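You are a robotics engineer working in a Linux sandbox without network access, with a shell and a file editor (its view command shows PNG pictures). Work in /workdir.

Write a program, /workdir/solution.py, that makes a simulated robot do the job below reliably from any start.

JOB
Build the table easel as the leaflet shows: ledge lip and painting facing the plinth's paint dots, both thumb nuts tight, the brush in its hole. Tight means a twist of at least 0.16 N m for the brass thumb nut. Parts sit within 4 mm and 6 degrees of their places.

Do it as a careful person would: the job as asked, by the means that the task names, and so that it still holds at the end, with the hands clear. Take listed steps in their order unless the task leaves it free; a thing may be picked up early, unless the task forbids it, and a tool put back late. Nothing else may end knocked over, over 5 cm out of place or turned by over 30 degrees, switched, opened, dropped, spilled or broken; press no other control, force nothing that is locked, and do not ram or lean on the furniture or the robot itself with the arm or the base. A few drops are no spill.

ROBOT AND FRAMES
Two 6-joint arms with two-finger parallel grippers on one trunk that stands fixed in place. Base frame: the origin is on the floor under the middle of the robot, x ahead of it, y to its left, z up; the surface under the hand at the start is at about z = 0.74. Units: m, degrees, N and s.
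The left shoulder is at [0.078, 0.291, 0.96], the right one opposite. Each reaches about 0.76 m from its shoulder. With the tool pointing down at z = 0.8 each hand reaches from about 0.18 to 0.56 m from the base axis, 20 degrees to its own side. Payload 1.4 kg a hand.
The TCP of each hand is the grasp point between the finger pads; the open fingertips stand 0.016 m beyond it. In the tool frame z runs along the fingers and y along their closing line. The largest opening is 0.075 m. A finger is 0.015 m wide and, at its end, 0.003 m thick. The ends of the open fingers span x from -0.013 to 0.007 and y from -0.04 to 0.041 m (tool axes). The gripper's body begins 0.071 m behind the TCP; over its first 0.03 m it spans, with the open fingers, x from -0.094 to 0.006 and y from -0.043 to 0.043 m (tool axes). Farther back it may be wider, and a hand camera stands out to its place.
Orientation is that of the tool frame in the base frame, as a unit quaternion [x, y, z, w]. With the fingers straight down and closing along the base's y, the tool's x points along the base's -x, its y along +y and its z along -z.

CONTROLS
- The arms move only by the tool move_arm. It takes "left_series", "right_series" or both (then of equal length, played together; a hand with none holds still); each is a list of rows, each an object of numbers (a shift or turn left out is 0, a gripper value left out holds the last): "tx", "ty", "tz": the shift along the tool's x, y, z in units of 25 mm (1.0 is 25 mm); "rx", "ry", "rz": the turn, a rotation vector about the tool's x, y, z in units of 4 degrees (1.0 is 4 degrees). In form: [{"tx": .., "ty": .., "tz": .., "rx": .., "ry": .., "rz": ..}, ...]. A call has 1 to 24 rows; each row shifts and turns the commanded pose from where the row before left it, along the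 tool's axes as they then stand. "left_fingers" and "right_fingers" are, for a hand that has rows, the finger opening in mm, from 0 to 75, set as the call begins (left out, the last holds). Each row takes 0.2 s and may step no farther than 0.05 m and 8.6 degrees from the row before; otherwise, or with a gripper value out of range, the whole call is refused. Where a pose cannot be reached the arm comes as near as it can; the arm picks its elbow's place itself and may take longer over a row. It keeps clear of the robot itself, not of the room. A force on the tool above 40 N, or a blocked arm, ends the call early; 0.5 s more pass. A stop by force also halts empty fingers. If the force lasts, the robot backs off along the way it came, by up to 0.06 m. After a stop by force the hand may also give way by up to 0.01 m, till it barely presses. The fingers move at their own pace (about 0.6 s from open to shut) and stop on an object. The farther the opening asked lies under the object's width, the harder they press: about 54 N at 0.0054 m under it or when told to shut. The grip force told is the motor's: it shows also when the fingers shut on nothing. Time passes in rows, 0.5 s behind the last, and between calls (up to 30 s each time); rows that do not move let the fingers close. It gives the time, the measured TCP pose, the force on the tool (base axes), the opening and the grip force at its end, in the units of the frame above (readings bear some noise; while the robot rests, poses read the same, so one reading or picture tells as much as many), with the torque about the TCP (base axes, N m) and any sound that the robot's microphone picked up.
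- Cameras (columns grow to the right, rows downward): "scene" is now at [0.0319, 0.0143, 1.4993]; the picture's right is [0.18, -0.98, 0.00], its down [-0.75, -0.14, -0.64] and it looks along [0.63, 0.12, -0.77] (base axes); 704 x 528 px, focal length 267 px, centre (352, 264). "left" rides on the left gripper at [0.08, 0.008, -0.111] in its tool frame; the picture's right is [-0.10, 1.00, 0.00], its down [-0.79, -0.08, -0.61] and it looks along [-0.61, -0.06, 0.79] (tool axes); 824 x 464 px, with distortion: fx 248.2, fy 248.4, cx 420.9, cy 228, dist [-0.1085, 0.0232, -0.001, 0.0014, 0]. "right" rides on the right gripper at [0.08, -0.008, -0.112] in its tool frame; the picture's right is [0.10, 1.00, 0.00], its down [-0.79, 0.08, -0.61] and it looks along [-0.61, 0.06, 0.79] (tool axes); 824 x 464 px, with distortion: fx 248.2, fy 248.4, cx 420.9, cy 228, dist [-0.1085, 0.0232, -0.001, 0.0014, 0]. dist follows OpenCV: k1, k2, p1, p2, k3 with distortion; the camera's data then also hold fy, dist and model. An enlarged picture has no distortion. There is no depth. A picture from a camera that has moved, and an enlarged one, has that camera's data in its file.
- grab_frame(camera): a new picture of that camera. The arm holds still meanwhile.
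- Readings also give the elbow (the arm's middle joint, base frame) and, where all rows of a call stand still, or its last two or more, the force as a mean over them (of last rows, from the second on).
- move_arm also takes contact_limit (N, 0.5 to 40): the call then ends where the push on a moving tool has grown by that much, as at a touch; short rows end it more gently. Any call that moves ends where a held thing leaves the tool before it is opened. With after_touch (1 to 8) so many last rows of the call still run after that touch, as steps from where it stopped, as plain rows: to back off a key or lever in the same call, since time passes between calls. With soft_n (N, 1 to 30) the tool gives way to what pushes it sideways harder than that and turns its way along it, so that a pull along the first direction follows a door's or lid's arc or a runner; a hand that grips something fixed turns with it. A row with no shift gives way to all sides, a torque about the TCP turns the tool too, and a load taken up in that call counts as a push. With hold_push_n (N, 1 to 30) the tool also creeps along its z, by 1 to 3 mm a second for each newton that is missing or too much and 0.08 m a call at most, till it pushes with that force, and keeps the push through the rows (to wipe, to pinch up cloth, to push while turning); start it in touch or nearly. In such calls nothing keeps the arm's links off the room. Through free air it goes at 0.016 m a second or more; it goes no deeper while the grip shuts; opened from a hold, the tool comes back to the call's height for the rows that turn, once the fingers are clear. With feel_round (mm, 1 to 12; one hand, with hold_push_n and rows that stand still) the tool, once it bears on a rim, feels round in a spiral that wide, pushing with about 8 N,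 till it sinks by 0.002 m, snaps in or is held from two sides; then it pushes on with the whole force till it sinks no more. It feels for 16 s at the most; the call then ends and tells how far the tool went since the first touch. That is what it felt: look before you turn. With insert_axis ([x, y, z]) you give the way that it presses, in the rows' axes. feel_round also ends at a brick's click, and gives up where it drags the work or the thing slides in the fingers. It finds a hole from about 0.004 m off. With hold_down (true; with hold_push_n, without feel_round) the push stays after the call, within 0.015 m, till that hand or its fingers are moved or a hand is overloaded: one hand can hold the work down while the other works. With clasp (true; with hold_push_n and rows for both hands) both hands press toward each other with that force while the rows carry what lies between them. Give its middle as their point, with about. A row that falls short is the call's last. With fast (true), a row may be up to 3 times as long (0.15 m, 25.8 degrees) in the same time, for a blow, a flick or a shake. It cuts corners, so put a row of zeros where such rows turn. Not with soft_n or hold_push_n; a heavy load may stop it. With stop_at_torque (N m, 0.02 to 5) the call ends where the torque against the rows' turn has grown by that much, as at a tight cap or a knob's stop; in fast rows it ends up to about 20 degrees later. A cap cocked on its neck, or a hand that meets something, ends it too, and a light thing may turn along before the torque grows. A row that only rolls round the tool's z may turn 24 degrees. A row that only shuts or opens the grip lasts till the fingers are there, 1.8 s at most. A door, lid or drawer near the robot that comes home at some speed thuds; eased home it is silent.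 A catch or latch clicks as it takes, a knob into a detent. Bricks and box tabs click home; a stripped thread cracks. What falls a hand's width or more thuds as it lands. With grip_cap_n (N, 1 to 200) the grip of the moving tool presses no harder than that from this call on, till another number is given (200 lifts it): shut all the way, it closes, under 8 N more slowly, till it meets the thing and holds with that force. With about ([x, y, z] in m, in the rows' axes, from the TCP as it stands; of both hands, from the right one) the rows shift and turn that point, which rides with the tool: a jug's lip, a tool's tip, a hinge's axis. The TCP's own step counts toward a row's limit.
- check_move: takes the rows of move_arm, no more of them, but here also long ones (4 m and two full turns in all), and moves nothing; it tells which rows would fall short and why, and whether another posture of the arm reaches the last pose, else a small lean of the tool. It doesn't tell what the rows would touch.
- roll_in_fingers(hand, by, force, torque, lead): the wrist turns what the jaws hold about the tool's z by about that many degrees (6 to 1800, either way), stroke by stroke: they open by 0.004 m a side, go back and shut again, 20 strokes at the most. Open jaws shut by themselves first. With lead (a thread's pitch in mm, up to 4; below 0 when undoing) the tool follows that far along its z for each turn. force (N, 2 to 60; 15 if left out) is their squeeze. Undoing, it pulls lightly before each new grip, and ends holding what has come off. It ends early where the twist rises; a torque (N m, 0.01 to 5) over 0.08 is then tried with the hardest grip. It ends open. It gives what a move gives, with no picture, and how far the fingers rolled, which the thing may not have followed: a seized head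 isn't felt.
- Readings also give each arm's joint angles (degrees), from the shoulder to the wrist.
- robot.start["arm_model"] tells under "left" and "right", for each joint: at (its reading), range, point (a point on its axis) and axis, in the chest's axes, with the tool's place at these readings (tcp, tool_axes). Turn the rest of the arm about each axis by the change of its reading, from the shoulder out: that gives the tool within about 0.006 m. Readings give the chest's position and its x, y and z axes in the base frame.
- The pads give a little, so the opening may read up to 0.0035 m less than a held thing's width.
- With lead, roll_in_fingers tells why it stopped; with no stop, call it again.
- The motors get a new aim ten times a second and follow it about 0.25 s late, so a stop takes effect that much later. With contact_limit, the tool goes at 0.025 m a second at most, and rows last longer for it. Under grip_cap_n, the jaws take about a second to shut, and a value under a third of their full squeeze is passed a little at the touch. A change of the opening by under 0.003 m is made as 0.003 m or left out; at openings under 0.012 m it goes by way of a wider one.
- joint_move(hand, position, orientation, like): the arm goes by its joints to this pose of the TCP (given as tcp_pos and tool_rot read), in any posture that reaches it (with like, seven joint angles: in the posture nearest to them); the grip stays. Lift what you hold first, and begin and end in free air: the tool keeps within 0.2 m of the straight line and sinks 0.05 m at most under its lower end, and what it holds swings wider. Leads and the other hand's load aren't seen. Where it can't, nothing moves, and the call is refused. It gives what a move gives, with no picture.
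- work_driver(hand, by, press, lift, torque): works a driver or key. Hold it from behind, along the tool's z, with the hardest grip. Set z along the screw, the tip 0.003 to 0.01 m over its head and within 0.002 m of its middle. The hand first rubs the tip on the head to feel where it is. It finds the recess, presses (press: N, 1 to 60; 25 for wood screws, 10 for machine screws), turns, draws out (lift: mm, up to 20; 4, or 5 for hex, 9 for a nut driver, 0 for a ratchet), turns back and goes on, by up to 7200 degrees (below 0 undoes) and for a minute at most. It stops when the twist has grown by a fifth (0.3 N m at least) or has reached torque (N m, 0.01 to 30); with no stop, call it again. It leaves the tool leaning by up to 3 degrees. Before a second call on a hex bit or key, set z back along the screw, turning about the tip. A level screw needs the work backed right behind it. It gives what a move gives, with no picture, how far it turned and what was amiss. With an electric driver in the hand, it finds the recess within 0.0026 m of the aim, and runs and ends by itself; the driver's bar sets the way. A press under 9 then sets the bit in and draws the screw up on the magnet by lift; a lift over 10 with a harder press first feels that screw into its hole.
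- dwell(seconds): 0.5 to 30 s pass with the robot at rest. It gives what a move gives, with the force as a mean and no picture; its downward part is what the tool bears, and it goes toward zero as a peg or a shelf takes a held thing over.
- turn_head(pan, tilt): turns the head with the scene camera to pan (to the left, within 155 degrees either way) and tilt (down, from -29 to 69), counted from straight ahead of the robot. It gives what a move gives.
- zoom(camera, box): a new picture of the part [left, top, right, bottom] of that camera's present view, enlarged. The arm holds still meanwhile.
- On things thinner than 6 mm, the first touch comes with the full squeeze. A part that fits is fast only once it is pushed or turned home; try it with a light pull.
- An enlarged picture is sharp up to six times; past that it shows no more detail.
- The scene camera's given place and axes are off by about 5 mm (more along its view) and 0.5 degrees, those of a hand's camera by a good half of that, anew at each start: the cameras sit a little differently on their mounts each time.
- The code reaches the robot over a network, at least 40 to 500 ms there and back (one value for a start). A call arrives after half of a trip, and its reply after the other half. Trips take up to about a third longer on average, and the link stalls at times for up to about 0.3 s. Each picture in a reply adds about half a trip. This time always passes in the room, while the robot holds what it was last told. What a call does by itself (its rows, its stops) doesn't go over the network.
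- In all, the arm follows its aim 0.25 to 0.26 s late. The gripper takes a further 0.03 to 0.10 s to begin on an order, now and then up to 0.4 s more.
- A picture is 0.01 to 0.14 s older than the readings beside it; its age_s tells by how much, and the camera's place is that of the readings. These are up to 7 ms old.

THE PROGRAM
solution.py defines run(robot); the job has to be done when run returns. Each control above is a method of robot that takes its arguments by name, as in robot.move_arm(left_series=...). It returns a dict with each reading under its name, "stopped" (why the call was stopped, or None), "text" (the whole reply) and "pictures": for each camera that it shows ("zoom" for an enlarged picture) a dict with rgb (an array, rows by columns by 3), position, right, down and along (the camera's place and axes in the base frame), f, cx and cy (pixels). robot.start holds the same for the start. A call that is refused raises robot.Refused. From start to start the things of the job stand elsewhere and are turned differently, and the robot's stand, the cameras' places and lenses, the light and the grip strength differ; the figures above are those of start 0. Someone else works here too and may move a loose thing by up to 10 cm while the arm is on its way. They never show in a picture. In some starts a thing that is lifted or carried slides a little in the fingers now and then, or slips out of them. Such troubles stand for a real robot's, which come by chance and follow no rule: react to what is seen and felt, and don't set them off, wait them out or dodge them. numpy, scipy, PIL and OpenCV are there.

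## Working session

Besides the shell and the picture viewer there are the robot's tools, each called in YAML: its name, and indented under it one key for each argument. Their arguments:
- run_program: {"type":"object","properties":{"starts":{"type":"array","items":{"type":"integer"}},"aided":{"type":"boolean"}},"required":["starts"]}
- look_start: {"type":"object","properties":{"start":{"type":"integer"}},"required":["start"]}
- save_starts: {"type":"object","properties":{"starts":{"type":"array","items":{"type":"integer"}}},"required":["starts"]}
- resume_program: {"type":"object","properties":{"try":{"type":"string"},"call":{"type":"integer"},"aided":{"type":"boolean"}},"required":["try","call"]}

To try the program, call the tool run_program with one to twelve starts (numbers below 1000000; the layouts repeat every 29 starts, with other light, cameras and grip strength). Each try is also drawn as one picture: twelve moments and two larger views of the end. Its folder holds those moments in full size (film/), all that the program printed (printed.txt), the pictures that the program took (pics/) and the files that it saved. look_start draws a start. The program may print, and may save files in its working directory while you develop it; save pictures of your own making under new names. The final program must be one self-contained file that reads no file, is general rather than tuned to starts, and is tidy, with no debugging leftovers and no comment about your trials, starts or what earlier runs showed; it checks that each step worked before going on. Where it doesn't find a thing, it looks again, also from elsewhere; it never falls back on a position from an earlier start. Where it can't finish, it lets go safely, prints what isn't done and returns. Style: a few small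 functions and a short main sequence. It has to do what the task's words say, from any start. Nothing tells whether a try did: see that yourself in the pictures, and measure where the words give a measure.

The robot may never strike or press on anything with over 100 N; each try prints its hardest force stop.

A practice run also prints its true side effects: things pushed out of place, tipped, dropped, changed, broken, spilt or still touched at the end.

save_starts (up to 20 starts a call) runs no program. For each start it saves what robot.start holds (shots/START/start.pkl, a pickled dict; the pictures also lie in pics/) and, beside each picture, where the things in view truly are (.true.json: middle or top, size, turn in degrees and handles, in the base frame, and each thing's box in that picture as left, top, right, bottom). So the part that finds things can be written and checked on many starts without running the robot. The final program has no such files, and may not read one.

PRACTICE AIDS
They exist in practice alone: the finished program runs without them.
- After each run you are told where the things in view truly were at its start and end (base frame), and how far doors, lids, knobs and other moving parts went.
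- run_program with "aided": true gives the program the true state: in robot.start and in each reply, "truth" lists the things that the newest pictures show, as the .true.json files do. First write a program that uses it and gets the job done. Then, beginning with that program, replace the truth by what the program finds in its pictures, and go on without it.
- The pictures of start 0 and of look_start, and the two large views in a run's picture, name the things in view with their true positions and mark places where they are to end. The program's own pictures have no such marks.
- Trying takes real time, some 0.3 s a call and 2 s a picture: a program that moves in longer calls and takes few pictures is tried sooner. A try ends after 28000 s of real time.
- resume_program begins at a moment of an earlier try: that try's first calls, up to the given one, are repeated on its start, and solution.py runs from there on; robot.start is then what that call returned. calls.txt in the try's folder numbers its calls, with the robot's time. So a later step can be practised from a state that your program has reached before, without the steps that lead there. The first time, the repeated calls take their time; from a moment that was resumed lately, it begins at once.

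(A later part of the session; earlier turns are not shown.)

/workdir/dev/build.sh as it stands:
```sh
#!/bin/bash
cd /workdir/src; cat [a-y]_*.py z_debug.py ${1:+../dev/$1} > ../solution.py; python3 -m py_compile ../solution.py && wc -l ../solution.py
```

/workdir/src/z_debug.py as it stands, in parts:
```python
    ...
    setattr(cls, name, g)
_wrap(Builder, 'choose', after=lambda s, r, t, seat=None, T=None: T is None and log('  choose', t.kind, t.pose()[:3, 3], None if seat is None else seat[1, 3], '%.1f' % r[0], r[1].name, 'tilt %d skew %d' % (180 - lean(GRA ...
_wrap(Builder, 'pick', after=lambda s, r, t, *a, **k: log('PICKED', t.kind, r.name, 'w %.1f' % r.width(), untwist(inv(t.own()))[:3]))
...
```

run_program:
  starts: [145,146,148,149,150,154,156,159]
  aided: true

```text
start 145: the program ran to its end; ended at 196 s after 100 calls; force stops 0; side effects: easel nut is still touched; picture: runs/044_start145/film.png
truly, at the start (base frame, m): easel upright middle [0.368, -0.175, 0.764], turned -134.0 degrees; square spacer middle [0.298, 0.166, 0.752], turned 79.0 degrees; easel upright middle [0.428, -0.177, 0.764], turned -134.0 degrees; square spacer middle [0.48, -0.169, 0.76], turned -75.0 degrees; easel ledge middle [0.352, 0.435, 0.766], turned -90.0 degrees; painted canvas middle [0.579, 0.435, 0.798], turned -90.0 degrees; grooved clamp bar middle [0.433, 0.435, 0.764], turned -90.0 degrees; top rail middle [0.503, 0.435, 0.761], turned -90.0 degrees; chubby brush middle [0.566, -0.239, 0.815], turned -92.0 degrees; brass thumb nut middle [0.337, 0.046, 0.747], turned -134.0 degrees; brass thumb nut middle [0.602, -0.174, 0.755], turned -7.0 degrees; easel plinth middle [0.475, 0.145, 0.753], turned -90.0 degrees; upright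 board middle [0.448, -0.175, 0.755], turned -92.0 degrees; ledge board middle [0.448, 0.435, 0.751], turned -90.0 degrees
truly, at the end (base frame, m): easel upright middle [0.368, -0.175, 0.764], turned -134.0 degrees; square spacer middle [0.298, 0.166, 0.752], turned 79.0 degrees; easel upright middle [0.428, -0.177, 0.764], turned -134.0 degrees; easel ledge middle [0.352, 0.435, 0.766], turned -90.0 degrees; painted canvas middle [0.579, 0.435, 0.798], turned -90.0 degrees; grooved clamp bar middle [0.433, 0.435, 0.764], turned -90.0 degrees; top rail middle [0.503, 0.435, 0.761], turned -90.0 degrees; brass thumb nut middle [0.331, -0.041, 1.17], turned 163.0 degrees
EXC
0 troubles

start 146: the program ran to its end; ended at 189 s after 100 calls; force stops 0; side effects: easel nut is still touched; picture: runs/044_start146/film.png
truly, at the start (base frame, m): easel upright middle [0.375, -0.308, 0.764], turned -89.0 degrees; square spacer middle [0.353, -0.036, 0.752], turned 79.0 degrees; easel upright middle [0.435, -0.308, 0.764], turned -89.0 degrees; square spacer middle [0.505, -0.325, 0.76], turned -90.0 degrees; easel ledge middle [0.349, 0.312, 0.766], turned -93.0 degrees; painted canvas middle [0.575, 0.3, 0.798], turned -93.0 degrees; grooved clamp bar middle [0.43, 0.308, 0.764], turned -93.0 degrees; top rail middle [0.499, 0.304, 0.761], turned -93.0 degrees; chubby brush middle [0.575, -0.365, 0.815], turned -90.0 degrees; brass thumb nut middle [0.455, -0.151, 0.747], turned 18.0 degrees; brass thumb nut middle [0.662, -0.326, 0.747], turned 98.0 degrees; easel plinth middle [0.475, -0.005, 0.753], turned -90.0 degrees; ledge board middle [0.445, 0.307, 0.751], turned -93.0 degrees; upright board middle [0.455, -0.305, 0.755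], turned -90.0 degrees
truly, at the end (base frame, m): easel upright middle [0.375, -0.308, 0.764], turned -89.0 degrees; square spacer middle [0.353, -0.036, 0.752], turned 79.0 degrees; easel upright middle [0.435, -0.308, 0.764], turned -89.0 degrees; square spacer middle [0.505, -0.325, 0.76], turned -90.0 degrees; easel ledge middle [0.349, 0.312, 0.766], turned -93.0 degrees; painted canvas middle [0.575, 0.3, 0.798], turned -93.0 degrees; grooved clamp bar middle [0.43, 0.308, 0.764], turned -93.0 degrees; top rail middle [0.499, 0.304, 0.761], turned -93.0 degrees; chubby brush middle [0.575, -0.365, 0.815], turned -90.0 degrees; brass thumb nut middle [0.457, 0.106, 1.162], turned -166.0 degrees; brass thumb nut middle [0.662, -0.326, 0.747], turned 98.0 degrees; easel plinth middle [0.475, -0.005, 0.753], turned -90.0 degrees
EXC
0 troubles

start 148: the program ran to its end; ended at 192 s after 101 calls; force stops 0; side effects: easel nut is still touched; picture: runs/044_start148/film.png
truly, at the start (base frame, m): easel upright middle [0.375, -0.308, 0.764], turned -87.0 degrees; square spacer middle [0.305, -0.085, 0.752], turned -16.0 degrees; easel upright middle [0.435, -0.308, 0.764], turned -87.0 degrees; square spacer middle [0.482, -0.297, 0.76], turned 50.0 degrees; easel ledge middle [0.345, 0.368, 0.765], turned -73.0 degrees; painted canvas middle [0.586, 0.295, 0.798], turned -90.0 degrees; grooved clamp bar middle [0.44, 0.295, 0.764], turned -90.0 degrees; top rail middle [0.51, 0.295, 0.761], turned -90.0 degrees; chubby brush middle [0.575, -0.365, 0.815], turned -90.0 degrees; brass thumb nut middle [0.589, -0.118, 0.747], turned -147.0 degrees; brass thumb nut middle [0.666, -0.351, 0.747], turned -42.0 degrees; ledge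 board middle [0.455, 0.295, 0.751], turned -90.0 degrees; upright board middle [0.455, -0.305, 0.755], turned -90.0 degrees
truly, at the end (base frame, m): easel upright middle [0.375, -0.308, 0.764], turned -87.0 degrees; square spacer middle [0.305, -0.085, 0.752], turned -16.0 degrees; easel upright middle [0.435, -0.308, 0.764], turned -87.0 degrees; square spacer middle [0.482, -0.297, 0.76], turned 50.0 degrees; easel ledge middle [0.345, 0.368, 0.765], turned -73.0 degrees; painted canvas middle [0.586, 0.295, 0.798], turned -90.0 degrees; grooved clamp bar middle [0.44, 0.295, 0.764], turned -90.0 degrees; top rail middle [0.51, 0.295, 0.761], turned -90.0 degrees; chubby brush middle [0.575, -0.365, 0.815], turned -90.0 degrees; brass thumb nut middle [0.408, -0.065, 1.044], turned -175.0 degrees; brass thumb nut middle [0.666, -0.351, 0.747], turned -42.0 degrees; easel plinth middle [0.475, -0.005, 0.753], turned -90.0 degrees; upright board middle [0.455, -0.305, 0.755], turned -90.0 degrees
EXC
0 troubles

start 149: the program ran to its end; ended at 181 s after 102 calls; force stops 0; side effects: easel nut is still touched; picture: runs/044_start149/film.png
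truly, at the start (base frame, m): easel upright middle [0.325, -0.158, 0.764], turned -44.0 degrees; square spacer middle [0.231, 0.125, 0.752], turned 46.0 degrees; easel upright middle [0.385, -0.158, 0.764], turned -44.0 degrees; square spacer middle [0.455, -0.175, 0.76], turned -90.0 degrees; easel ledge middle [0.302, 0.449, 0.766], turned -95.0 degrees; painted canvas middle [0.528, 0.431, 0.798], turned -95.0 degrees; grooved clamp bar middle [0.383, 0.443, 0.764], turned -95.0 degrees; top rail middle [0.453, 0.437, 0.761], turned -95.0 degrees; chubby brush middle [0.525, -0.215, 0.815], turned -90.0 degrees; brass thumb nut middle [0.267, -0.161, 0.755], turned -115.0 degrees; brass thumb nut middle [0.623, -0.21, 0.747], turned 130.0 degrees; easel plinth middle [0.425, 0.145, 0.753], turned -90.0 degrees; ledge board middle [0.398, 0.441, 0.751], turned -95.0 degrees; upright board middle [0.405, -0.155, 0.755], turned -90.0 degrees; easel leaflet middle [0.747, 0.16, 0.873], turned -92.0 degrees
truly, at the end (base frame, m): easel upright middle [0.325, -0.158, 0.764], turned -83.0 degrees; square spacer middle [0.231, 0.125, 0.752], turned 46.0 degrees; easel upright middle [0.385, -0.158, 0.764], turned -83.0 degrees; square spacer middle [0.455, -0.175, 0.76], turned -90.0 degrees; easel ledge middle [0.302, 0.449, 0.766], turned -95.0 degrees; painted canvas middle [0.528, 0.431, 0.798], turned -95.0 degrees; grooved clamp bar middle [0.383, 0.443, 0.764], turned -95.0 degrees; top rail middle [0.453, 0.437, 0.761], turned -95.0 degrees; chubby brush middle [0.525, -0.215, 0.815], turned -90.0 degrees; brass thumb nut middle [0.33, -0.066, 1.078], turned -28.0 degrees; brass thumb nut middle [0.623, -0.21, 0.747], turned 130.0 degrees; upright board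 middle [0.405, -0.155, 0.755], turned -90.0 degrees; easel plinth middle [0.425, 0.145, 0.753], turned -90.0 degrees
EXC
0 troubles

start 150: the program ran to its end; ended at 209 s after 109 calls; force stops 0; side effects: easel nut is still touched; picture: runs/044_start150/film.png
truly, at the start (base frame, m): easel upright middle [0.375, -0.308, 0.764], turned -87.0 degrees; square spacer middle [0.642, -0.445, 0.752], turned 92.0 degrees; easel upright middle [0.435, -0.308, 0.764], turned -87.0 degrees; square spacer middle [0.482, -0.314, 0.76], turned 15.0 degrees; easel ledge middle [0.35, 0.313, 0.766], turned -95.0 degrees; painted canvas middle [0.576, 0.295, 0.798], turned -95.0 degrees; grooved clamp bar middle [0.431, 0.306, 0.764], turned -95.0 degrees; top rail middle [0.501, 0.301, 0.761], turned -95.0 degrees; chubby brush middle [0.575, -0.365, 0.815], turned -90.0 degrees; brass thumb nut middle [0.623, 0.13, 0.747], turned -95.0 degrees; brass thumb nut middle [0.674, -0.279, 0.747], turned 156.0 degrees; ledge board middle [0.446, 0.305, 0.751], turned -95.0 degrees; upright board middle [0.455, -0.305, 0.755], turned -90.0 degrees
truly, at the end (base frame, m): easel upright middle [0.375, -0.308, 0.764], turned -87.0 degrees; square spacer middle [0.642, -0.445, 0.752], turned 92.0 degrees; easel upright middle [0.435, -0.308, 0.764], turned -87.0 degrees; square spacer middle [0.482, -0.314, 0.76], turned 15.0 degrees; easel ledge middle [0.35, 0.313, 0.766], turned -95.0 degrees; painted canvas middle [0.576, 0.295, 0.798], turned -95.0 degrees; grooved clamp bar middle [0.431, 0.306, 0.764], turned -95.0 degrees; top rail middle [0.501, 0.301, 0.761], turned -95.0 degrees; chubby brush middle [0.575, -0.365, 0.815], turned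 -90.0 degrees; brass thumb nut middle [0.42, -0.074, 1.184], turned 0.0 degrees; brass thumb nut middle [0.674, -0.279, 0.747], turned 156.0 degrees; easel plinth middle [0.475, -0.005, 0.753], turned -90.0 degrees
EXC
0 troubles

start 154: the program ran to its end; ended at 184 s after 101 calls; force stops 0; side effects: easel nut is still touched; picture: runs/044_start154/film.png
truly, at the start (base frame, m): easel upright middle [0.275, -0.158, 0.764], turned -87.0 degrees; square spacer middle [0.409, 0.001, 0.752], turned -2.0 degrees; easel upright middle [0.335, -0.158, 0.764], turned -87.0 degrees; square spacer middle [0.381, -0.183, 0.76], turned -169.0 degrees; easel ledge middle [0.254, 0.429, 0.766], turned -88.0 degrees; painted canvas middle [0.481, 0.437, 0.798], turned -88.0 degrees; grooved clamp bar middle [0.335, 0.432, 0.764], turned -88.0 degrees; top rail middle [0.405, 0.434, 0.761], turned -88.0 degrees; chubby brush middle [0.475, -0.215, 0.815], turned -90.0 degrees; brass thumb nut middle [0.644, -0.085, 0.747], turned -77.0 degrees; brass thumb nut middle [0.551, -0.198, 0.747], turned -165.0 degrees; easel plinth middle [0.375, 0.145, 0.753], turned -90.0 degrees; ledge board middle [0.35, 0.432, 0.751], turned -88.0 degrees; easel leaflet middle [0.688, 0.195, 0.873], turned -91.0 degrees; upright board middle [0.355, -0.155, 0.755], turned -90.0 degrees
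truly, at the end (base frame, m): easel upright middle [0.275, -0.158, 0.764], turned -87.0 degrees; square spacer middle [0.409, 0.001, 0.752], turned -2.0 degrees; easel upright middle [0.335, -0.158, 0.764], turned -87.0 degrees; square spacer middle [0.381, -0.183, 0.76], turned -169.0 degrees; easel ledge middle [0.254, 0.429, 0.766], turned -88.0 degrees; painted canvas middle [0.481, 0.437, 0.798], turned -88.0 degrees; grooved clamp bar middle [0.335, 0.432, 0.764], turned -88.0 degrees; top rail middle [0.405, 0.434, 0.761], turned -88.0 degrees; chubby brush middle [0.475, -0.215, 0.815], turned -90.0 degrees; brass thumb nut middle [0.281, -0.015, 1.154], turned -176.0 degrees; upright board middle [0.355, -0.155, 0.755], turned -90.0 degrees; easel plinth middle [0.375, 0.145, 0.753], turned -90.0 degrees
EXC
0 troubles

start 156: the program ran to its end; ended at 197 s after 104 calls; force stops 0; side effects: easel nut is still touched; picture: runs/044_start156/film.png
truly, at the start (base frame, m): easel upright middle [0.275, -0.108, 0.764], turned -89.0 degrees; square spacer middle [0.367, 0.046, 0.752], turned -20.0 degrees; easel upright middle [0.335, -0.108, 0.764], turned -89.0 degrees; square spacer middle [0.405, -0.125, 0.76], turned -90.0 degrees; easel ledge middle [0.259, 0.495, 0.766], turned -90.0 degrees; painted canvas middle [0.486, 0.495, 0.798], turned -90.0 degrees; grooved clamp bar middle [0.33, 0.534, 0.764], turned 86.0 degrees; top rail middle [0.41, 0.495, 0.761], turned -90.0 degrees; chubby brush middle [0.475, -0.165, 0.815], turned -90.0 degrees; brass thumb nut middle [0.63, -0.062, 0.747], turned -105.0 degrees; brass thumb nut middle [0.557, -0.13, 0.747], turned -151.0 degrees; easel plinth middle [0.375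, 0.195, 0.753], turned -90.0 degrees; ledge board middle [0.355, 0.495, 0.751], turned -90.0 degrees; easel leaflet middle [0.645, 0.252, 0.873], turned -89.0 degrees; upright board middle [0.355, -0.105, 0.755], turned -90.0 degrees
truly, at the end (base frame, m): easel upright middle [0.275, -0.108, 0.764], turned -89.0 degrees; square spacer middle [0.367, 0.046, 0.752], turned -20.0 degrees; easel upright middle [0.335, -0.108, 0.764], turned -89.0 degrees; square spacer middle [0.405, -0.125, 0.76], turned -90.0 degrees; easel ledge middle [0.259, 0.495, 0.766], turned -90.0 degrees; painted canvas middle [0.486, 0.495, 0.798], turned -90.0 degrees; grooved clamp bar middle [0.33, 0.534, 0.764], turned 86.0 degrees; top rail middle [0.41, 0.495, 0.761], turned -90.0 degrees; chubby brush middle [0.475, -0.165, 0.815], turned -90.0 degrees; brass thumb nut middle [0.63, -0.062, 0.747], turned -105.0 degrees; brass thumb nut middle [0.287, -0.011, 1.157], turned 156.0 degrees; upright board middle [0.355, -0.105, 0.755], turned -90.0 degrees
EXC
0 troubles

start 159: the program ran to its end; ended at 202 s after 102 calls; force stops 0; side effects: easel nut is still touched; picture: runs/044_start159/film.png
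truly, at the start (base frame, m): easel upright middle [0.325, -0.258, 0.764], turned -149.0 degrees; square spacer middle [0.269, -0.046, 0.752], turned 49.0 degrees; easel upright middle [0.385, -0.258, 0.764], turned -149.0 degrees; square spacer middle [0.429, -0.306, 0.76], turned -80.0 degrees; easel ledge middle [0.322, 0.369, 0.766], turned 77.0 degrees; painted canvas middle [0.536, 0.345, 0.798], turned -90.0 degrees; grooved clamp bar middle [0.414, 0.315, 0.764], turned -90.0 degrees; top rail middle [0.46, 0.345, 0.761], turned -90.0 degrees; chubby brush middle [0.525, -0.315, 0.815], turned -90.0 degrees; brass thumb nut middle [0.281, 0.01, 0.747], turned 70.0 degrees; brass thumb nut middle [0.563, -0.285, 0.755], turned 127.0 degrees; easel plinth middle [0.425, 0.045, 0.753], turned -90.0 degrees; upright board middle [0.405, -0.255, 0.755], turned -90.0 degrees; ledge board middle [0.405, 0.345, 0.751], turned -90.0 degrees
truly, at the end (base frame, m): easel upright middle [0.325, -0.258, 0.764], turned -149.0 degrees; square spacer middle [0.269, -0.046, 0.752], turned 49.0 degrees; easel upright middle [0.385, -0.258, 0.764], turned -149.0 degrees; square spacer middle [0.429, -0.306, 0.76], turned -80.0 degrees; easel ledge middle [0.322, 0.369, 0.766], turned 77.0 degrees; painted canvas middle [0.536, 0.345, 0.798], turned -90.0 degrees; grooved clamp bar middle [0.414, 0.315, 0.764], turned -90.0 degrees; top rail middle [0.46, 0.345, 0.761], turned -90.0 degrees; brass thumb nut middle [0.347, -0.022, 1.185], turned 25.0 degrees; brass thumb nut middle [0.563, -0.285, 0.755], turned 127.0 degrees; easel plinth middle [0.425, 0.045, 0.753], turned -90.0 degrees
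EXC
0 troubles
```

```bash
cd /workdir; tail -32 runs/044_start145/log.txt | cut -c1-220; for r in 146 148 149 150 154 156 159; do grep -A14 MEETING runs/044_start$r/log.txt | grep -v "^  \|Trace" | cut -c1-250; done
```

```text
[88 174s]   obs nut left v42 OK 0.80 [-0.4 -0.4 -0.0 0.4 -0.1 0.1] -> [330.6 -41.6 1170.6]
[90 180s]   obs nut right v43 OK 0.71 [-1.5 -1.9 -0.9 -0.5 0.1 -0.1] -> [329.3 -42.9 1170.0]
[92 183s]   obs nut right v44 OK 0.70 [-0.4 1.6 0.6 -1.0 0.5 0.2] -> [329.0 -41.8 1170.5]
[95 190s]   settle 2 [0.5 0.6 -0.6] [0.0 -0.1 0.0] droop [-1.3 -0.5 3.2 0.2 -0.3 -0.1]
[100 196s]   obs nut right v45 OK 0.72 [-0.4 1.9 0.1 -0.7 0.1 -0.2] -> [328.7 -40.3 1170.8]
[100 196s] HANDED nut right w 26.9 [-0.0 -0.6 13.6] 0.4511880656316123
[100 196s] Traceback (most recent call last):
  File "solution.py", line 2081, in run
    try: job.attempt(*step, tries=3)
         ~~~~~~~~~~~^^^^^^^^^^^^^^^^
  File "solution.py", line 2007, in _a
    return _at(self, step, *a, **k)
  File "solution.py", line 1875, in attempt
    return step(*arguments)
  File "solution.py", line 2068, in turn_over
    try: job.set_down(arm)
         ~~~~~~~~~~~~^^^^^
  File "solution.py", line 1984, in g
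    r = f(self, *a, **k)
  File "solution.py", line 1519, in set_down
    return self.set_down(self.hand_over(arm), seat, keep_free, False)
           ~~~~~~~~~~~~~^^^^^^^^^^^^^^^^^^^^^^^^^^^^^^^^^^^^^^^^^^^^^
  File "solution.py", line 1984, in g
    r = f(self, *a, **k)
  File "solution.py", line 1515, in set_down
    later[i] = min(self.choose(thing, seat, spots[i], keep_free)[0], 20 + self.choose(thing, None, spots[i], keep_free)[0])
                   ~~~~~~~~~~~^^^^^^^^^^^^^^^^^^^^^^^^^^^^^^^^^^
  File "solution.py", line 1985, in g
    if after: after(self, r, *a, **k)
              ~~~~~^^^^^^^^^^^^^^^^^^
TypeError: <lambda>() takes from 3 to 5 positional arguments but 6 were given

[86 162s] MEETING right [456.2 102.3 1166.4] [-2.3 9.7 0.8] [3.4 -9.3 -1.2] [1.2 0.3 12.4] [0.2 0.5 -9.2]
[90 171s]   obs nut right v42 OK 0.86 [0.5 0.1 -0.6 -0.8 -0.1 -0.2] -> [457.1 107.1 1163.4]
[92 177s]   obs nut left v43 OK 0.75 [-5.6 -0.2 0.1 0.7 0.2 -1.1] -> [453.2 106.5 1163.0]
[94 180s]   obs nut left v44 OK 0.77 [-1.1 -0.4 0.8 0.0 1.1 0.2] -> [452.3 106.0 1163.7]
[95 182s]   settle 0 [-0.6 0.5 -1.3] [0.1 0.3 -0.1] droop [-0.1 -0.3 -0.6 0.0 0.0 0.0]
[100 188s]   obs nut left v45 OK 0.84 [2.2 -2.8 -1.1 0.1 -0.2 0.3] -> [452.8 104.8 1163.0]
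[100 188s] HANDED nut left w 26.4 [1.7 0.6 14.5] 6.869185350646802
[88 168s] MEETING right [407.8 -68.5 1047.1] [2.4 9.5 -2.1] [1.1 -9.9 1.1] [0.0 -0.0 12.5] [2.3 2.0 -8.5]
[91 175s]   obs nut right v42 OK 0.79 [0.4 0.6 0.5 0.1 -0.0 0.1] -> [410.1 -65.4 1046.4]
[93 180s]   obs nut left v43 OK 0.80 [0.3 2.4 -2.3 -0.2 -0.1 0.7] -> [410.4 -64.0 1044.8]
[95 183s]   obs nut left v44 OK 0.80 [-0.2 -0.7 -0.6 0.3 -0.0 1.1] -> [410.1 -64.7 1044.2]
[96 185s]   settle 0 [0.7 -0.2 -0.5] [0.1 0.2 -0.1] droop [0.9 0.9 0.3 0.0 0.0 0.0]
[101 191s]   obs nut left v45 OK 0.86 [-0.3 -0.1 0.6 0.2 -0.0 -1.4] -> [410.2 -64.8 1043.3]
[101 191s] HANDED nut left w 26.2 [0.0 -0.4 12.3] 1.1592521920381955
[87 154s] MEETING right [329.4 -68.2 1078.3] [1.1 9.9 -0.7] [-1.2 -9.9 0.8] [0.0 0.0 12.5] [0.8 0.3 -10.8]
[90 160s]   obs nut right v43 OK 0.86 [0.2 -0.6 -0.4 -0.2 0.0 -0.6] -> [330.1 -68.2 1078.1]
[92 166s]   obs nut left v44 OK 0.67 [-3.4 4.2 0.8 -1.1 0.5 0.4] -> [327.4 -65.3 1079.1]
[94 169s]   obs nut left v45 OK 0.77 [-0.8 -0.3 -0.0 0.1 1.0 0.1] -> [326.7 -65.6 1079.1]
[97 175s]   settle 2 [0.8 -0.1 -0.3] [-0.1 -0.1 0.3] droop [-0.2 -0.2 -0.4 -0.1 -0.1 -0.0]
[102 180s]   obs nut left v46 OK 0.76 [0.1 -1.9 0.7 1.2 -0.4 -0.7] -> [327.3 -67.0 1079.1]
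[102 180s] HANDED nut left w 26.7 [-0.1 -0.6 13.9] 1.3946769883952186
[91 174s] MEETING left [416.7 -66.7 1190.1] [1.1 -9.5 2.8] [2.6 9.6 0.5] [1.1 0.6 12.4] [1.1 -1.8 -8.9]
[95 184s]   obs nut left v42 OK 0.92 [-0.4 -0.4 -0.0 -1.1 0.5 2.0] -> [418.7 -73.0 1186.1]
[97 188s]   obs nut right v43 OK 0.72 [1.5 2.1 -3.2 -1.6 1.0 1.8] -> [419.8 -71.3 1183.6]
[99 191s]   obs nut right v44 OK 0.71 [0.2 -0.9 -0.5 -0.0 0.6 0.3] -> [420.0 -71.9 1183.3]
[104 202s]   settle 4 [-1.1 0.2 1.4] [0.1 -0.2 -0.4] droop [-0.4 -0.0 0.1 -0.1 0.2 0.0]
[109 208s]   obs nut right v45 OK 0.70 [-0.4 -0.9 -0.5 -1.1 0.3 -0.5] -> [418.9 -72.3 1182.9]
[109 208s] HANDED nut right w 26.4 [0.8 0.9 11.8] 7.980267170653974
[86 156s] MEETING right [285.2 -18.4 1156.7] [0.3 9.9 1.3] [-0.1 -9.9 -1.1] [0.0 -0.0 12.5] [-0.6 0.5 -9.4]
[90 166s]   obs nut right v42 OK 0.76 [-0.4 0.1 0.2 0.2 0.1 0.1] -> [284.0 -15.3 1153.2]
[92 172s]   obs nut left v43 OK 0.68 [-0.5 4.2 0.1 0.3 -1.2 -0.6] -> [283.2 -12.6 1153.3]
[94 174s]   obs nut left v44 OK 0.78 [-0.9 -2.0 0.0 -0.2 -0.0 -0.2] -> [282.7 -14.0 1153.3]
[96 178s]   settle 1 [-0.3 0.2 1.5] [-0.0 0.0 -0.1] droop [-0.1 -0.3 1.8 0.0 -0.1 -0.0]
[101 184s]   obs nut left v45 OK 0.70 [0.2 -1.9 0.4 0.6 0.1 0.4] -> [282.5 -15.7 1154.2]
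[101 184s] HANDED nut left w 26.9 [-0.4 0.6 14.1] 0.6629414115272425
[89 169s] MEETING right [285.3 -11.4 1160.5] [-0.4 9.9 -1.4] [0.5 -9.9 1.3] [0.0 -0.0 12.5] [0.2 0.6 -9.4]
[93 178s]   obs nut right v44 OK 0.74 [-0.2 -1.0 0.7 0.5 -0.2 -2.1] -> [285.2 -9.9 1157.4]
[95 184s]   obs nut left v45 OK 0.65 [-1.0 4.3 -3.6 0.4 -0.5 -0.0] -> [284.1 -7.8 1155.6]
[97 186s]   obs nut left v46 OK 0.67 [0.4 2.8 -2.5 0.0 0.4 -0.0] -> [284.2 -5.9 1154.0]
[99 191s]   settle 1 [-0.3 -1.4 -0.2] [0.2 0.2 -0.5] droop [0.4 0.2 1.3 -0.2 -0.3 0.1]
[104 197s]   obs nut left v47 OK 0.76 [-0.4 -2.1 2.8 0.7 0.2 0.3] -> [284.1 -8.6 1155.8]
[104 197s] HANDED nut left w 26.9 [2.1 0.2 13.9] 0.8233324128728441
[87 174s] MEETING left [349.0 -22.5 1190.5] [0.5 -9.8 1.9] [1.9 9.7 -1.7] [-0.0 2.4 12.2] [1.8 -0.1 -7.7]
[91 184s]   obs nut left v43 OK 0.82 [-0.3 -0.6 0.5 1.3 0.5 0.5] -> [350.6 -23.6 1188.2]
[93 189s]   obs nut right v44 OK 0.78 [-3.8 -0.5 -0.6 1.6 0.6 1.5] -> [348.1 -23.5 1187.5]
[95 191s]   obs nut right v45 OK 0.81 [-0.7 -0.2 -0.3 0.3 1.2 -0.3] -> [347.5 -23.6 1187.2]
[97 196s]   settle 1 [0.8 1.2 -1.1] [0.4 0.1 0.6] droop [-0.6 -0.6 2.0 0.2 -0.4 -0.0]
[102 202s]   obs nut right v46 OK 0.72 [1.2 0.5 0.0 -0.2 -0.0 -1.2] -> [349.1 -22.2 1186.3]
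[102 202s] HANDED nut right w 26.6 [-0.1 3.2 12.3] 12.97091735409117
```

```bash
cd /workdir; sed -i "s/lambda s, r, t, seat=None, T=None: T is None/lambda s, r, t, seat=None, T=None, c=(): T is None/" src/z_debug.py; dev/build.sh e9.py
```

```text
2086 ../solution.py
```

run_program:
  starts: [145,146,148,149,150,154,156,159]
  aided: true

```text
start 145: the program ran to its end; ended at 629 s after 313 calls; force stops 0; side effects: easel upright is still touched; picture: runs/045_start145/film.png
truly, at the start (base frame, m): easel upright middle [0.368, -0.175, 0.764], turned -134.0 degrees; square spacer middle [0.298, 0.166, 0.752], turned 79.0 degrees; easel upright middle [0.428, -0.177, 0.764], turned -134.0 degrees; square spacer middle [0.48, -0.169, 0.76], turned -75.0 degrees; easel ledge middle [0.352, 0.435, 0.766], turned -90.0 degrees; painted canvas middle [0.579, 0.435, 0.798], turned -90.0 degrees; grooved clamp bar middle [0.433, 0.435, 0.764], turned -90.0 degrees; top rail middle [0.503, 0.435, 0.761], turned -90.0 degrees; chubby brush middle [0.566, -0.239, 0.815], turned -92.0 degrees; brass thumb nut middle [0.337, 0.046, 0.747], turned -134.0 degrees; brass thumb nut middle [0.602, -0.174, 0.755], turned -7.0 degrees; easel plinth middle [0.475, 0.145, 0.753], turned -90.0 degrees; upright board middle [0.448, -0.175, 0.755], turned -92.0 degrees; ledge board middle [0.448, 0.435, 0.751], turned -90.0 degrees
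truly, at the end (base frame, m): easel upright middle [0.368, -0.175, 0.764], turned -140.0 degrees; square spacer middle [0.298, 0.166, 0.752], turned 79.0 degrees; easel upright middle [0.318, -0.361, 1.082], turned -11.0 degrees; square spacer middle [0.48, -0.169, 0.76], turned -75.0 degrees; easel ledge middle [0.352, 0.435, 0.766], turned -90.0 degrees; painted canvas middle [0.579, 0.435, 0.798], turned -90.0 degrees; grooved clamp bar middle [0.371, 0.642, 0.748], turned 165.0 degrees; top rail middle [0.503, 0.435, 0.761], turned -90.0 degrees; chubby brush middle [0.566, -0.239, 0.815], turned -92.0 degrees; brass thumb nut middle [0.359, 0.137, 0.747], turned -98.0 degrees; brass thumb nut middle [0.602, -0.174, 0.755], turned -7.0 degrees; ledge board middle [0.448, 0.435, 0.751], turned -90.0 degrees; upright board middle [0.448, -0.175, 0.755], turned -92.0 degrees
failed pass_upright there is no room to set the upright down
4 troubles

start 146: the program ran to its end; ended at 701 s after 366 calls; force stops 0; side effects: easel upright is still touched; picture: runs/045_start146/film.png
truly, at the start (base frame, m): easel upright middle [0.375, -0.308, 0.764], turned -89.0 degrees; square spacer middle [0.353, -0.036, 0.752], turned 79.0 degrees; easel upright middle [0.435, -0.308, 0.764], turned -89.0 degrees; square spacer middle [0.505, -0.325, 0.76], turned -90.0 degrees; easel ledge middle [0.349, 0.312, 0.766], turned -93.0 degrees; painted canvas middle [0.575, 0.3, 0.798], turned -93.0 degrees; grooved clamp bar middle [0.43, 0.308, 0.764], turned -93.0 degrees; top rail middle [0.499, 0.304, 0.761], turned -93.0 degrees; chubby brush middle [0.575, -0.365, 0.815], turned -90.0 degrees; brass thumb nut middle [0.455, -0.151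, 0.747], turned 18.0 degrees; brass thumb nut middle [0.662, -0.326, 0.747], turned 98.0 degrees; easel plinth middle [0.475, -0.005, 0.753], turned -90.0 degrees; ledge board middle [0.445, 0.307, 0.751], turned -93.0 degrees; upright board middle [0.455, -0.305, 0.755], turned -90.0 degrees
truly, at the end (base frame, m): easel upright middle [0.591, -0.022, 0.748], turned 87.0 degrees; square spacer middle [0.353, -0.036, 0.752], turned 79.0 degrees; easel upright middle [0.292, 0.49, 1.132], turned 126.0 degrees; square spacer middle [0.507, -0.324, 0.76], turned -90.0 degrees; easel ledge middle [0.349, 0.312, 0.766], turned -93.0 degrees; painted canvas middle [0.575, 0.3, 0.798], turned -93.0 degrees; grooved clamp bar middle [0.3, 0.033, 0.748], turned 82.0 degrees; top rail middle [0.499, 0.304, 0.761], turned -93.0 degrees; chubby brush middle [0.578, -0.364, 0.815], turned -90.0 degrees; brass thumb nut middle [0.351, 0.026, 0.747], turned -37.0 degrees; brass thumb nut middle [0.662, -0.326, 0.747], turned 98.0 degrees; upright board middle [0.458, -0.304, 0.755], turned -90.0 degrees; ledge board middle [0.445, 0.307, 0.751], turned -93.0 degrees
failed pass_upright there is no room to set the upright down
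5 troubles

start 148: the program ran to its end; ended at 562 s after 279 calls; force stops 0; side effects: easel upright is still touched; picture: runs/045_start148/film.png
truly, at the start (base frame, m): easel upright middle [0.375, -0.308, 0.764], turned -87.0 degrees; square spacer middle [0.305, -0.085, 0.752], turned -16.0 degrees; easel upright middle [0.435, -0.308, 0.764], turned -87.0 degrees; square spacer middle [0.482, -0.297, 0.76], turned 50.0 degrees; easel ledge middle [0.345, 0.368, 0.765], turned -73.0 degrees; painted canvas middle [0.586, 0.295, 0.798], turned -90.0 degrees; grooved clamp bar middle [0.44, 0.295, 0.764], turned -90.0 degrees; top rail middle [0.51, 0.295, 0.761], turned -90.0 degrees; chubby brush middle [0.575, -0.365, 0.815], turned -90.0 degrees; brass thumb nut middle [0.589, -0.118, 0.747], turned -147.0 degrees; brass thumb nut middle [0.666, -0.351, 0.747], turned -42.0 degrees; ledge board middle [0.455, 0.295, 0.751], turned -90.0 degrees; upright board middle [0.455, -0.305, 0.755], turned -90.0 degrees
truly, at the end (base frame, m): easel upright middle [0.312, -0.363, 1.079], turned -10.0 degrees; square spacer middle [0.305, -0.085, 0.752], turned -16.0 degrees; easel upright middle [0.435, -0.308, 0.764], turned -111.0 degrees; square spacer middle [0.482, -0.297, 0.76], turned 50.0 degrees; easel ledge middle [0.345, 0.368, 0.765], turned -73.0 degrees; painted canvas middle [0.586, 0.295, 0.798], turned -90.0 degrees; grooved clamp bar middle [0.412, -0.055, 0.782], turned 81.0 degrees; top rail middle [0.51, 0.295, 0.761], turned -90.0 degrees; chubby brush middle [0.575, -0.365, 0.815], turned -90.0 degrees; brass thumb nut middle [0.349, -0.004, 0.747], turned -41.0 degrees; brass thumb nut middle [0.666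, -0.351, 0.747], turned -42.0 degrees; upright board middle [0.455, -0.305, 0.755], turned -90.0 degrees
failed turn_over the clamp bar cannot change hands
failed pass_upright there is no room to set the upright down
9 troubles

start 149: the program ran to its end; ended at 544 s after 294 calls; force stops 0; side effects: none; picture: runs/045_start149/film.png
truly, at the start (base frame, m): easel upright middle [0.325, -0.158, 0.764], turned -44.0 degrees; square spacer middle [0.231, 0.125, 0.752], turned 46.0 degrees; easel upright middle [0.385, -0.158, 0.764], turned -44.0 degrees; square spacer middle [0.455, -0.175, 0.76], turned -90.0 degrees; easel ledge middle [0.302, 0.449, 0.766], turned -95.0 degrees; painted canvas middle [0.528, 0.431, 0.798], turned -95.0 degrees; grooved clamp bar middle [0.383, 0.443, 0.764], turned -95.0 degrees; top rail middle [0.453, 0.437, 0.761], turned -95.0 degrees; chubby brush middle [0.525, -0.215, 0.815], turned -90.0 degrees; brass thumb nut middle [0.267, -0.161, 0.755], turned -115.0 degrees; brass thumb nut middle [0.623, -0.21, 0.747], turned 130.0 degrees; easel plinth middle [0.425, 0.145, 0.753], turned -90.0 degrees; ledge board middle [0.398, 0.441, 0.751], turned -95.0 degrees; upright board middle [0.405, -0.155, 0.755], turned -90.0 degrees; easel leaflet middle [0.747, 0.16, 0.873], turned -92.0 degrees
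truly, at the end (base frame, m): easel upright middle [0.513, -0.088, 0.756], turned 12.0 degrees; square spacer middle [0.231, 0.125, 0.752], turned 46.0 degrees; easel upright middle [0.355, -0.154, 0.764], turned -106.0 degrees; square spacer middle [0.424, -0.174, 0.76], turned -93.0 degrees; easel ledge middle [0.302, 0.449, 0.766], turned -95.0 degrees; painted canvas middle [0.528, 0.431, 0.798], turned -95.0 degrees; grooved clamp bar middle [0.208, -0.024, 0.752], turned 87.0 degrees; top rail middle [0.453, 0.437, 0.761], turned -95.0 degrees; chubby brush middle [0.485, -0.221, 0.815], turned -108.0 degrees; brass thumb nut middle [0.306, 0.145, 0.747], turned 118.0 degrees; brass thumb nut middle [0.623, -0.21, 0.747], turned 130.0 degrees; ledge board middle [0.398, 0.441, 0.751], turned -95.0 degrees; upright board middle [0.375, -0.152, 0.755], turned -93.0 degrees
0 troubles

start 150: the program ran to its end; ended at 673 s after 347 calls; force stops 0; side effects: easel upright is still touched; picture: runs/045_start150/film.png
truly, at the start (base frame, m): easel upright middle [0.375, -0.308, 0.764], turned -87.0 degrees; square spacer middle [0.642, -0.445, 0.752], turned 92.0 degrees; easel upright middle [0.435, -0.308, 0.764], turned -87.0 degrees; square spacer middle [0.482, -0.314, 0.76], turned 15.0 degrees; easel ledge middle [0.35, 0.313, 0.766], turned -95.0 degrees; painted canvas middle [0.576, 0.295, 0.798], turned -95.0 degrees; grooved clamp bar middle [0.431, 0.306, 0.764], turned -95.0 degrees; top rail middle [0.501, 0.301, 0.761], turned -95.0 degrees; chubby brush middle [0.575, -0.365, 0.815], turned -90.0 degrees; brass thumb nut middle [0.623, 0.13, 0.747], turned -95.0 degrees; brass thumb nut middle [0.674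, -0.279, 0.747], turned 156.0 degrees; ledge board middle [0.446, 0.305, 0.751], turned -95.0 degrees; upright board middle [0.455, -0.305, 0.755], turned -90.0 degrees
truly, at the end (base frame, m): easel upright middle [0.32, -0.363, 1.08], turned -11.0 degrees; square spacer middle [0.642, -0.445, 0.752], turned 92.0 degrees; easel upright middle [0.435, -0.308, 0.764], turned -112.0 degrees; square spacer middle [0.482, -0.314, 0.76], turned 16.0 degrees; easel ledge middle [0.35, 0.313, 0.766], turned -95.0 degrees; painted canvas middle [0.576, 0.295, 0.798], turned -95.0 degrees; grooved clamp bar middle [0.306, 0.02, 0.748], turned 78.0 degrees; top rail middle [0.501, 0.301, 0.761], turned -95.0 degrees; chubby brush middle [0.575, -0.365, 0.815], turned -90.0 degrees; brass thumb nut middle [0.358, -0.007, 0.747], turned 117.0 degrees; brass thumb nut middle [0.674, -0.279, 0.747], turned 156.0 degrees; upright board middle [0.455, -0.305, 0.755], turned -90.0 degrees; ledge board middle [0.446, 0.305, 0.751], turned -95.0 degrees
failed pass_upright there is no room to set the upright down
6 troubles

start 154: the program ran to its end; ended at 519 s after 278 calls; force stops 0; side effects: none; picture: runs/045_start154/film.png
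truly, at the start (base frame, m): easel upright middle [0.275, -0.158, 0.764], turned -87.0 degrees; square spacer middle [0.409, 0.001, 0.752], turned -2.0 degrees; easel upright middle [0.335, -0.158, 0.764], turned -87.0 degrees; square spacer middle [0.381, -0.183, 0.76], turned -169.0 degrees; easel ledge middle [0.254, 0.429, 0.766], turned -88.0 degrees; painted canvas middle [0.481, 0.437, 0.798], turned -88.0 degrees; grooved clamp bar middle [0.335, 0.432, 0.764], turned -88.0 degrees; top rail middle [0.405, 0.434, 0.761], turned -88.0 degrees; chubby brush middle [0.475, -0.215, 0.815], turned -90.0 degrees; brass thumb nut middle [0.644, -0.085, 0.747], turned -77.0 degrees; brass thumb nut middle [0.551, -0.198, 0.747], turned -165.0 degrees; easel plinth middle [0.375, 0.145, 0.753], turned -90.0 degrees; ledge board middle [0.35, 0.432, 0.751], turned -88.0 degrees; easel leaflet middle [0.688, 0.195, 0.873], turned -91.0 degrees; upright board middle [0.355, -0.155, 0.755], turned -90.0 degrees
truly, at the end (base frame, m): easel upright middle [0.556, -0.09, 0.748], turned 99.0 degrees; square spacer middle [0.409, 0.001, 0.752], turned -2.0 degrees; easel upright middle [0.334, -0.157, 0.764], turned -115.0 degrees; square spacer middle [0.38, -0.182, 0.76], turned -169.0 degrees; easel ledge middle [0.254, 0.429, 0.766], turned -88.0 degrees; painted canvas middle [0.481, 0.437, 0.798], turned -88.0 degrees; grooved clamp bar middle [0.493, 0.134, 0.748], turned -84.0 degrees; top rail middle [0.405, 0.434, 0.761], turned -88.0 degrees; chubby brush middle [0.473, -0.215, 0.815], turned -90.0 degrees; brass thumb nut middle [0.644, -0.085, 0.747], turned -77.0 degrees; brass thumb nut middle [0.256, 0.135, 0.747], turned 69.0 degrees; ledge board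 middle [0.35, 0.432, 0.751], turned -88.0 degrees; upright board middle [0.353, -0.154, 0.755], turned -90.0 degrees
0 troubles

start 156: the program ran to its end; ended at 326 s after 175 calls; force stops 0; side effects: none; picture: runs/045_start156/film.png
truly, at the start (base frame, m): easel upright middle [0.275, -0.108, 0.764], turned -89.0 degrees; square spacer middle [0.367, 0.046, 0.752], turned -20.0 degrees; easel upright middle [0.335, -0.108, 0.764], turned -89.0 degrees; square spacer middle [0.405, -0.125, 0.76], turned -90.0 degrees; easel ledge middle [0.259, 0.495, 0.766], turned -90.0 degrees; painted canvas middle [0.486, 0.495, 0.798], turned -90.0 degrees; grooved clamp bar middle [0.33, 0.534, 0.764], turned 86.0 degrees; top rail middle [0.41, 0.495, 0.761], turned -90.0 degrees; chubby brush middle [0.475, -0.165, 0.815], turned -90.0 degrees; brass thumb nut middle [0.63, -0.062, 0.747], turned -105.0 degrees; brass thumb nut middle [0.557, -0.13, 0.747], turned -151.0 degrees; easel plinth middle [0.375, 0.195, 0.753], turned -90.0 degrees; ledge board middle [0.355, 0.495, 0.751], turned -90.0 degrees; easel leaflet middle [0.645, 0.252, 0.873], turned -89.0 degrees; upright board middle [0.355, -0.105, 0.755], turned -90.0 degrees
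truly, at the end (base frame, m): 
EXC
2 troubles

start 159: the program ran to its end; ended at 383 s after 185 calls; force stops 0; side effects: none; picture: runs/045_start159/film.png
truly, at the start (base frame, m): easel upright middle [0.325, -0.258, 0.764], turned -149.0 degrees; square spacer middle [0.269, -0.046, 0.752], turned 49.0 degrees; easel upright middle [0.385, -0.258, 0.764], turned -149.0 degrees; square spacer middle [0.429, -0.306, 0.76], turned -80.0 degrees; easel ledge middle [0.322, 0.369, 0.766], turned 77.0 degrees; painted canvas middle [0.536, 0.345, 0.798], turned -90.0 degrees; grooved clamp bar middle [0.414, 0.315, 0.764], turned -90.0 degrees; top rail middle [0.46, 0.345, 0.761], turned -90.0 degrees; chubby brush middle [0.525, -0.315, 0.815], turned -90.0 degrees; brass thumb nut middle [0.281, 0.01, 0.747], turned 70.0 degrees; brass thumb nut middle [0.563, -0.285, 0.755], turned 127.0 degrees; easel plinth middle [0.425, 0.045, 0.753], turned -90.0 degrees; upright board middle [0.405, -0.255, 0.755], turned -90.0 degrees; ledge board middle [0.405, 0.345, 0.751], turned -90.0 degrees
truly, at the end (base frame, m): easel upright middle [0.325, -0.258, 0.764], turned -149.0 degrees; square spacer middle [0.269, -0.046, 0.752], turned 49.0 degrees; easel upright middle [0.385, -0.258, 0.764], turned -149.0 degrees; square spacer middle [0.429, -0.306, 0.76], turned -80.0 degrees; easel ledge middle [0.322, 0.369, 0.766], turned 77.0 degrees; painted canvas middle [0.536, 0.345, 0.798], turned -90.0 degrees; grooved clamp bar middle [0.514, 0.211, 0.762], turned -85.0 degrees; top rail middle [0.46, 0.345, 0.761], turned -90.0 degrees; chubby brush middle [0.525, -0.315, 0.815], turned -90.0 degrees; brass thumb nut middle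 [0.314, 0.037, 0.747], turned -73.0 degrees; brass thumb nut middle [0.563, -0.285, 0.755], turned 127.0 degrees; easel plinth middle [0.425, 0.045, 0.753], turned -90.0 degrees; ledge board middle [0.405, 0.345, 0.751], turned -90.0 degrees; easel leaflet middle [0.762, 0.071, 0.873], turned -109.0 degrees; upright board middle [0.405, -0.255, 0.755], turned -90.0 degrees
EXC
2 troubles
```

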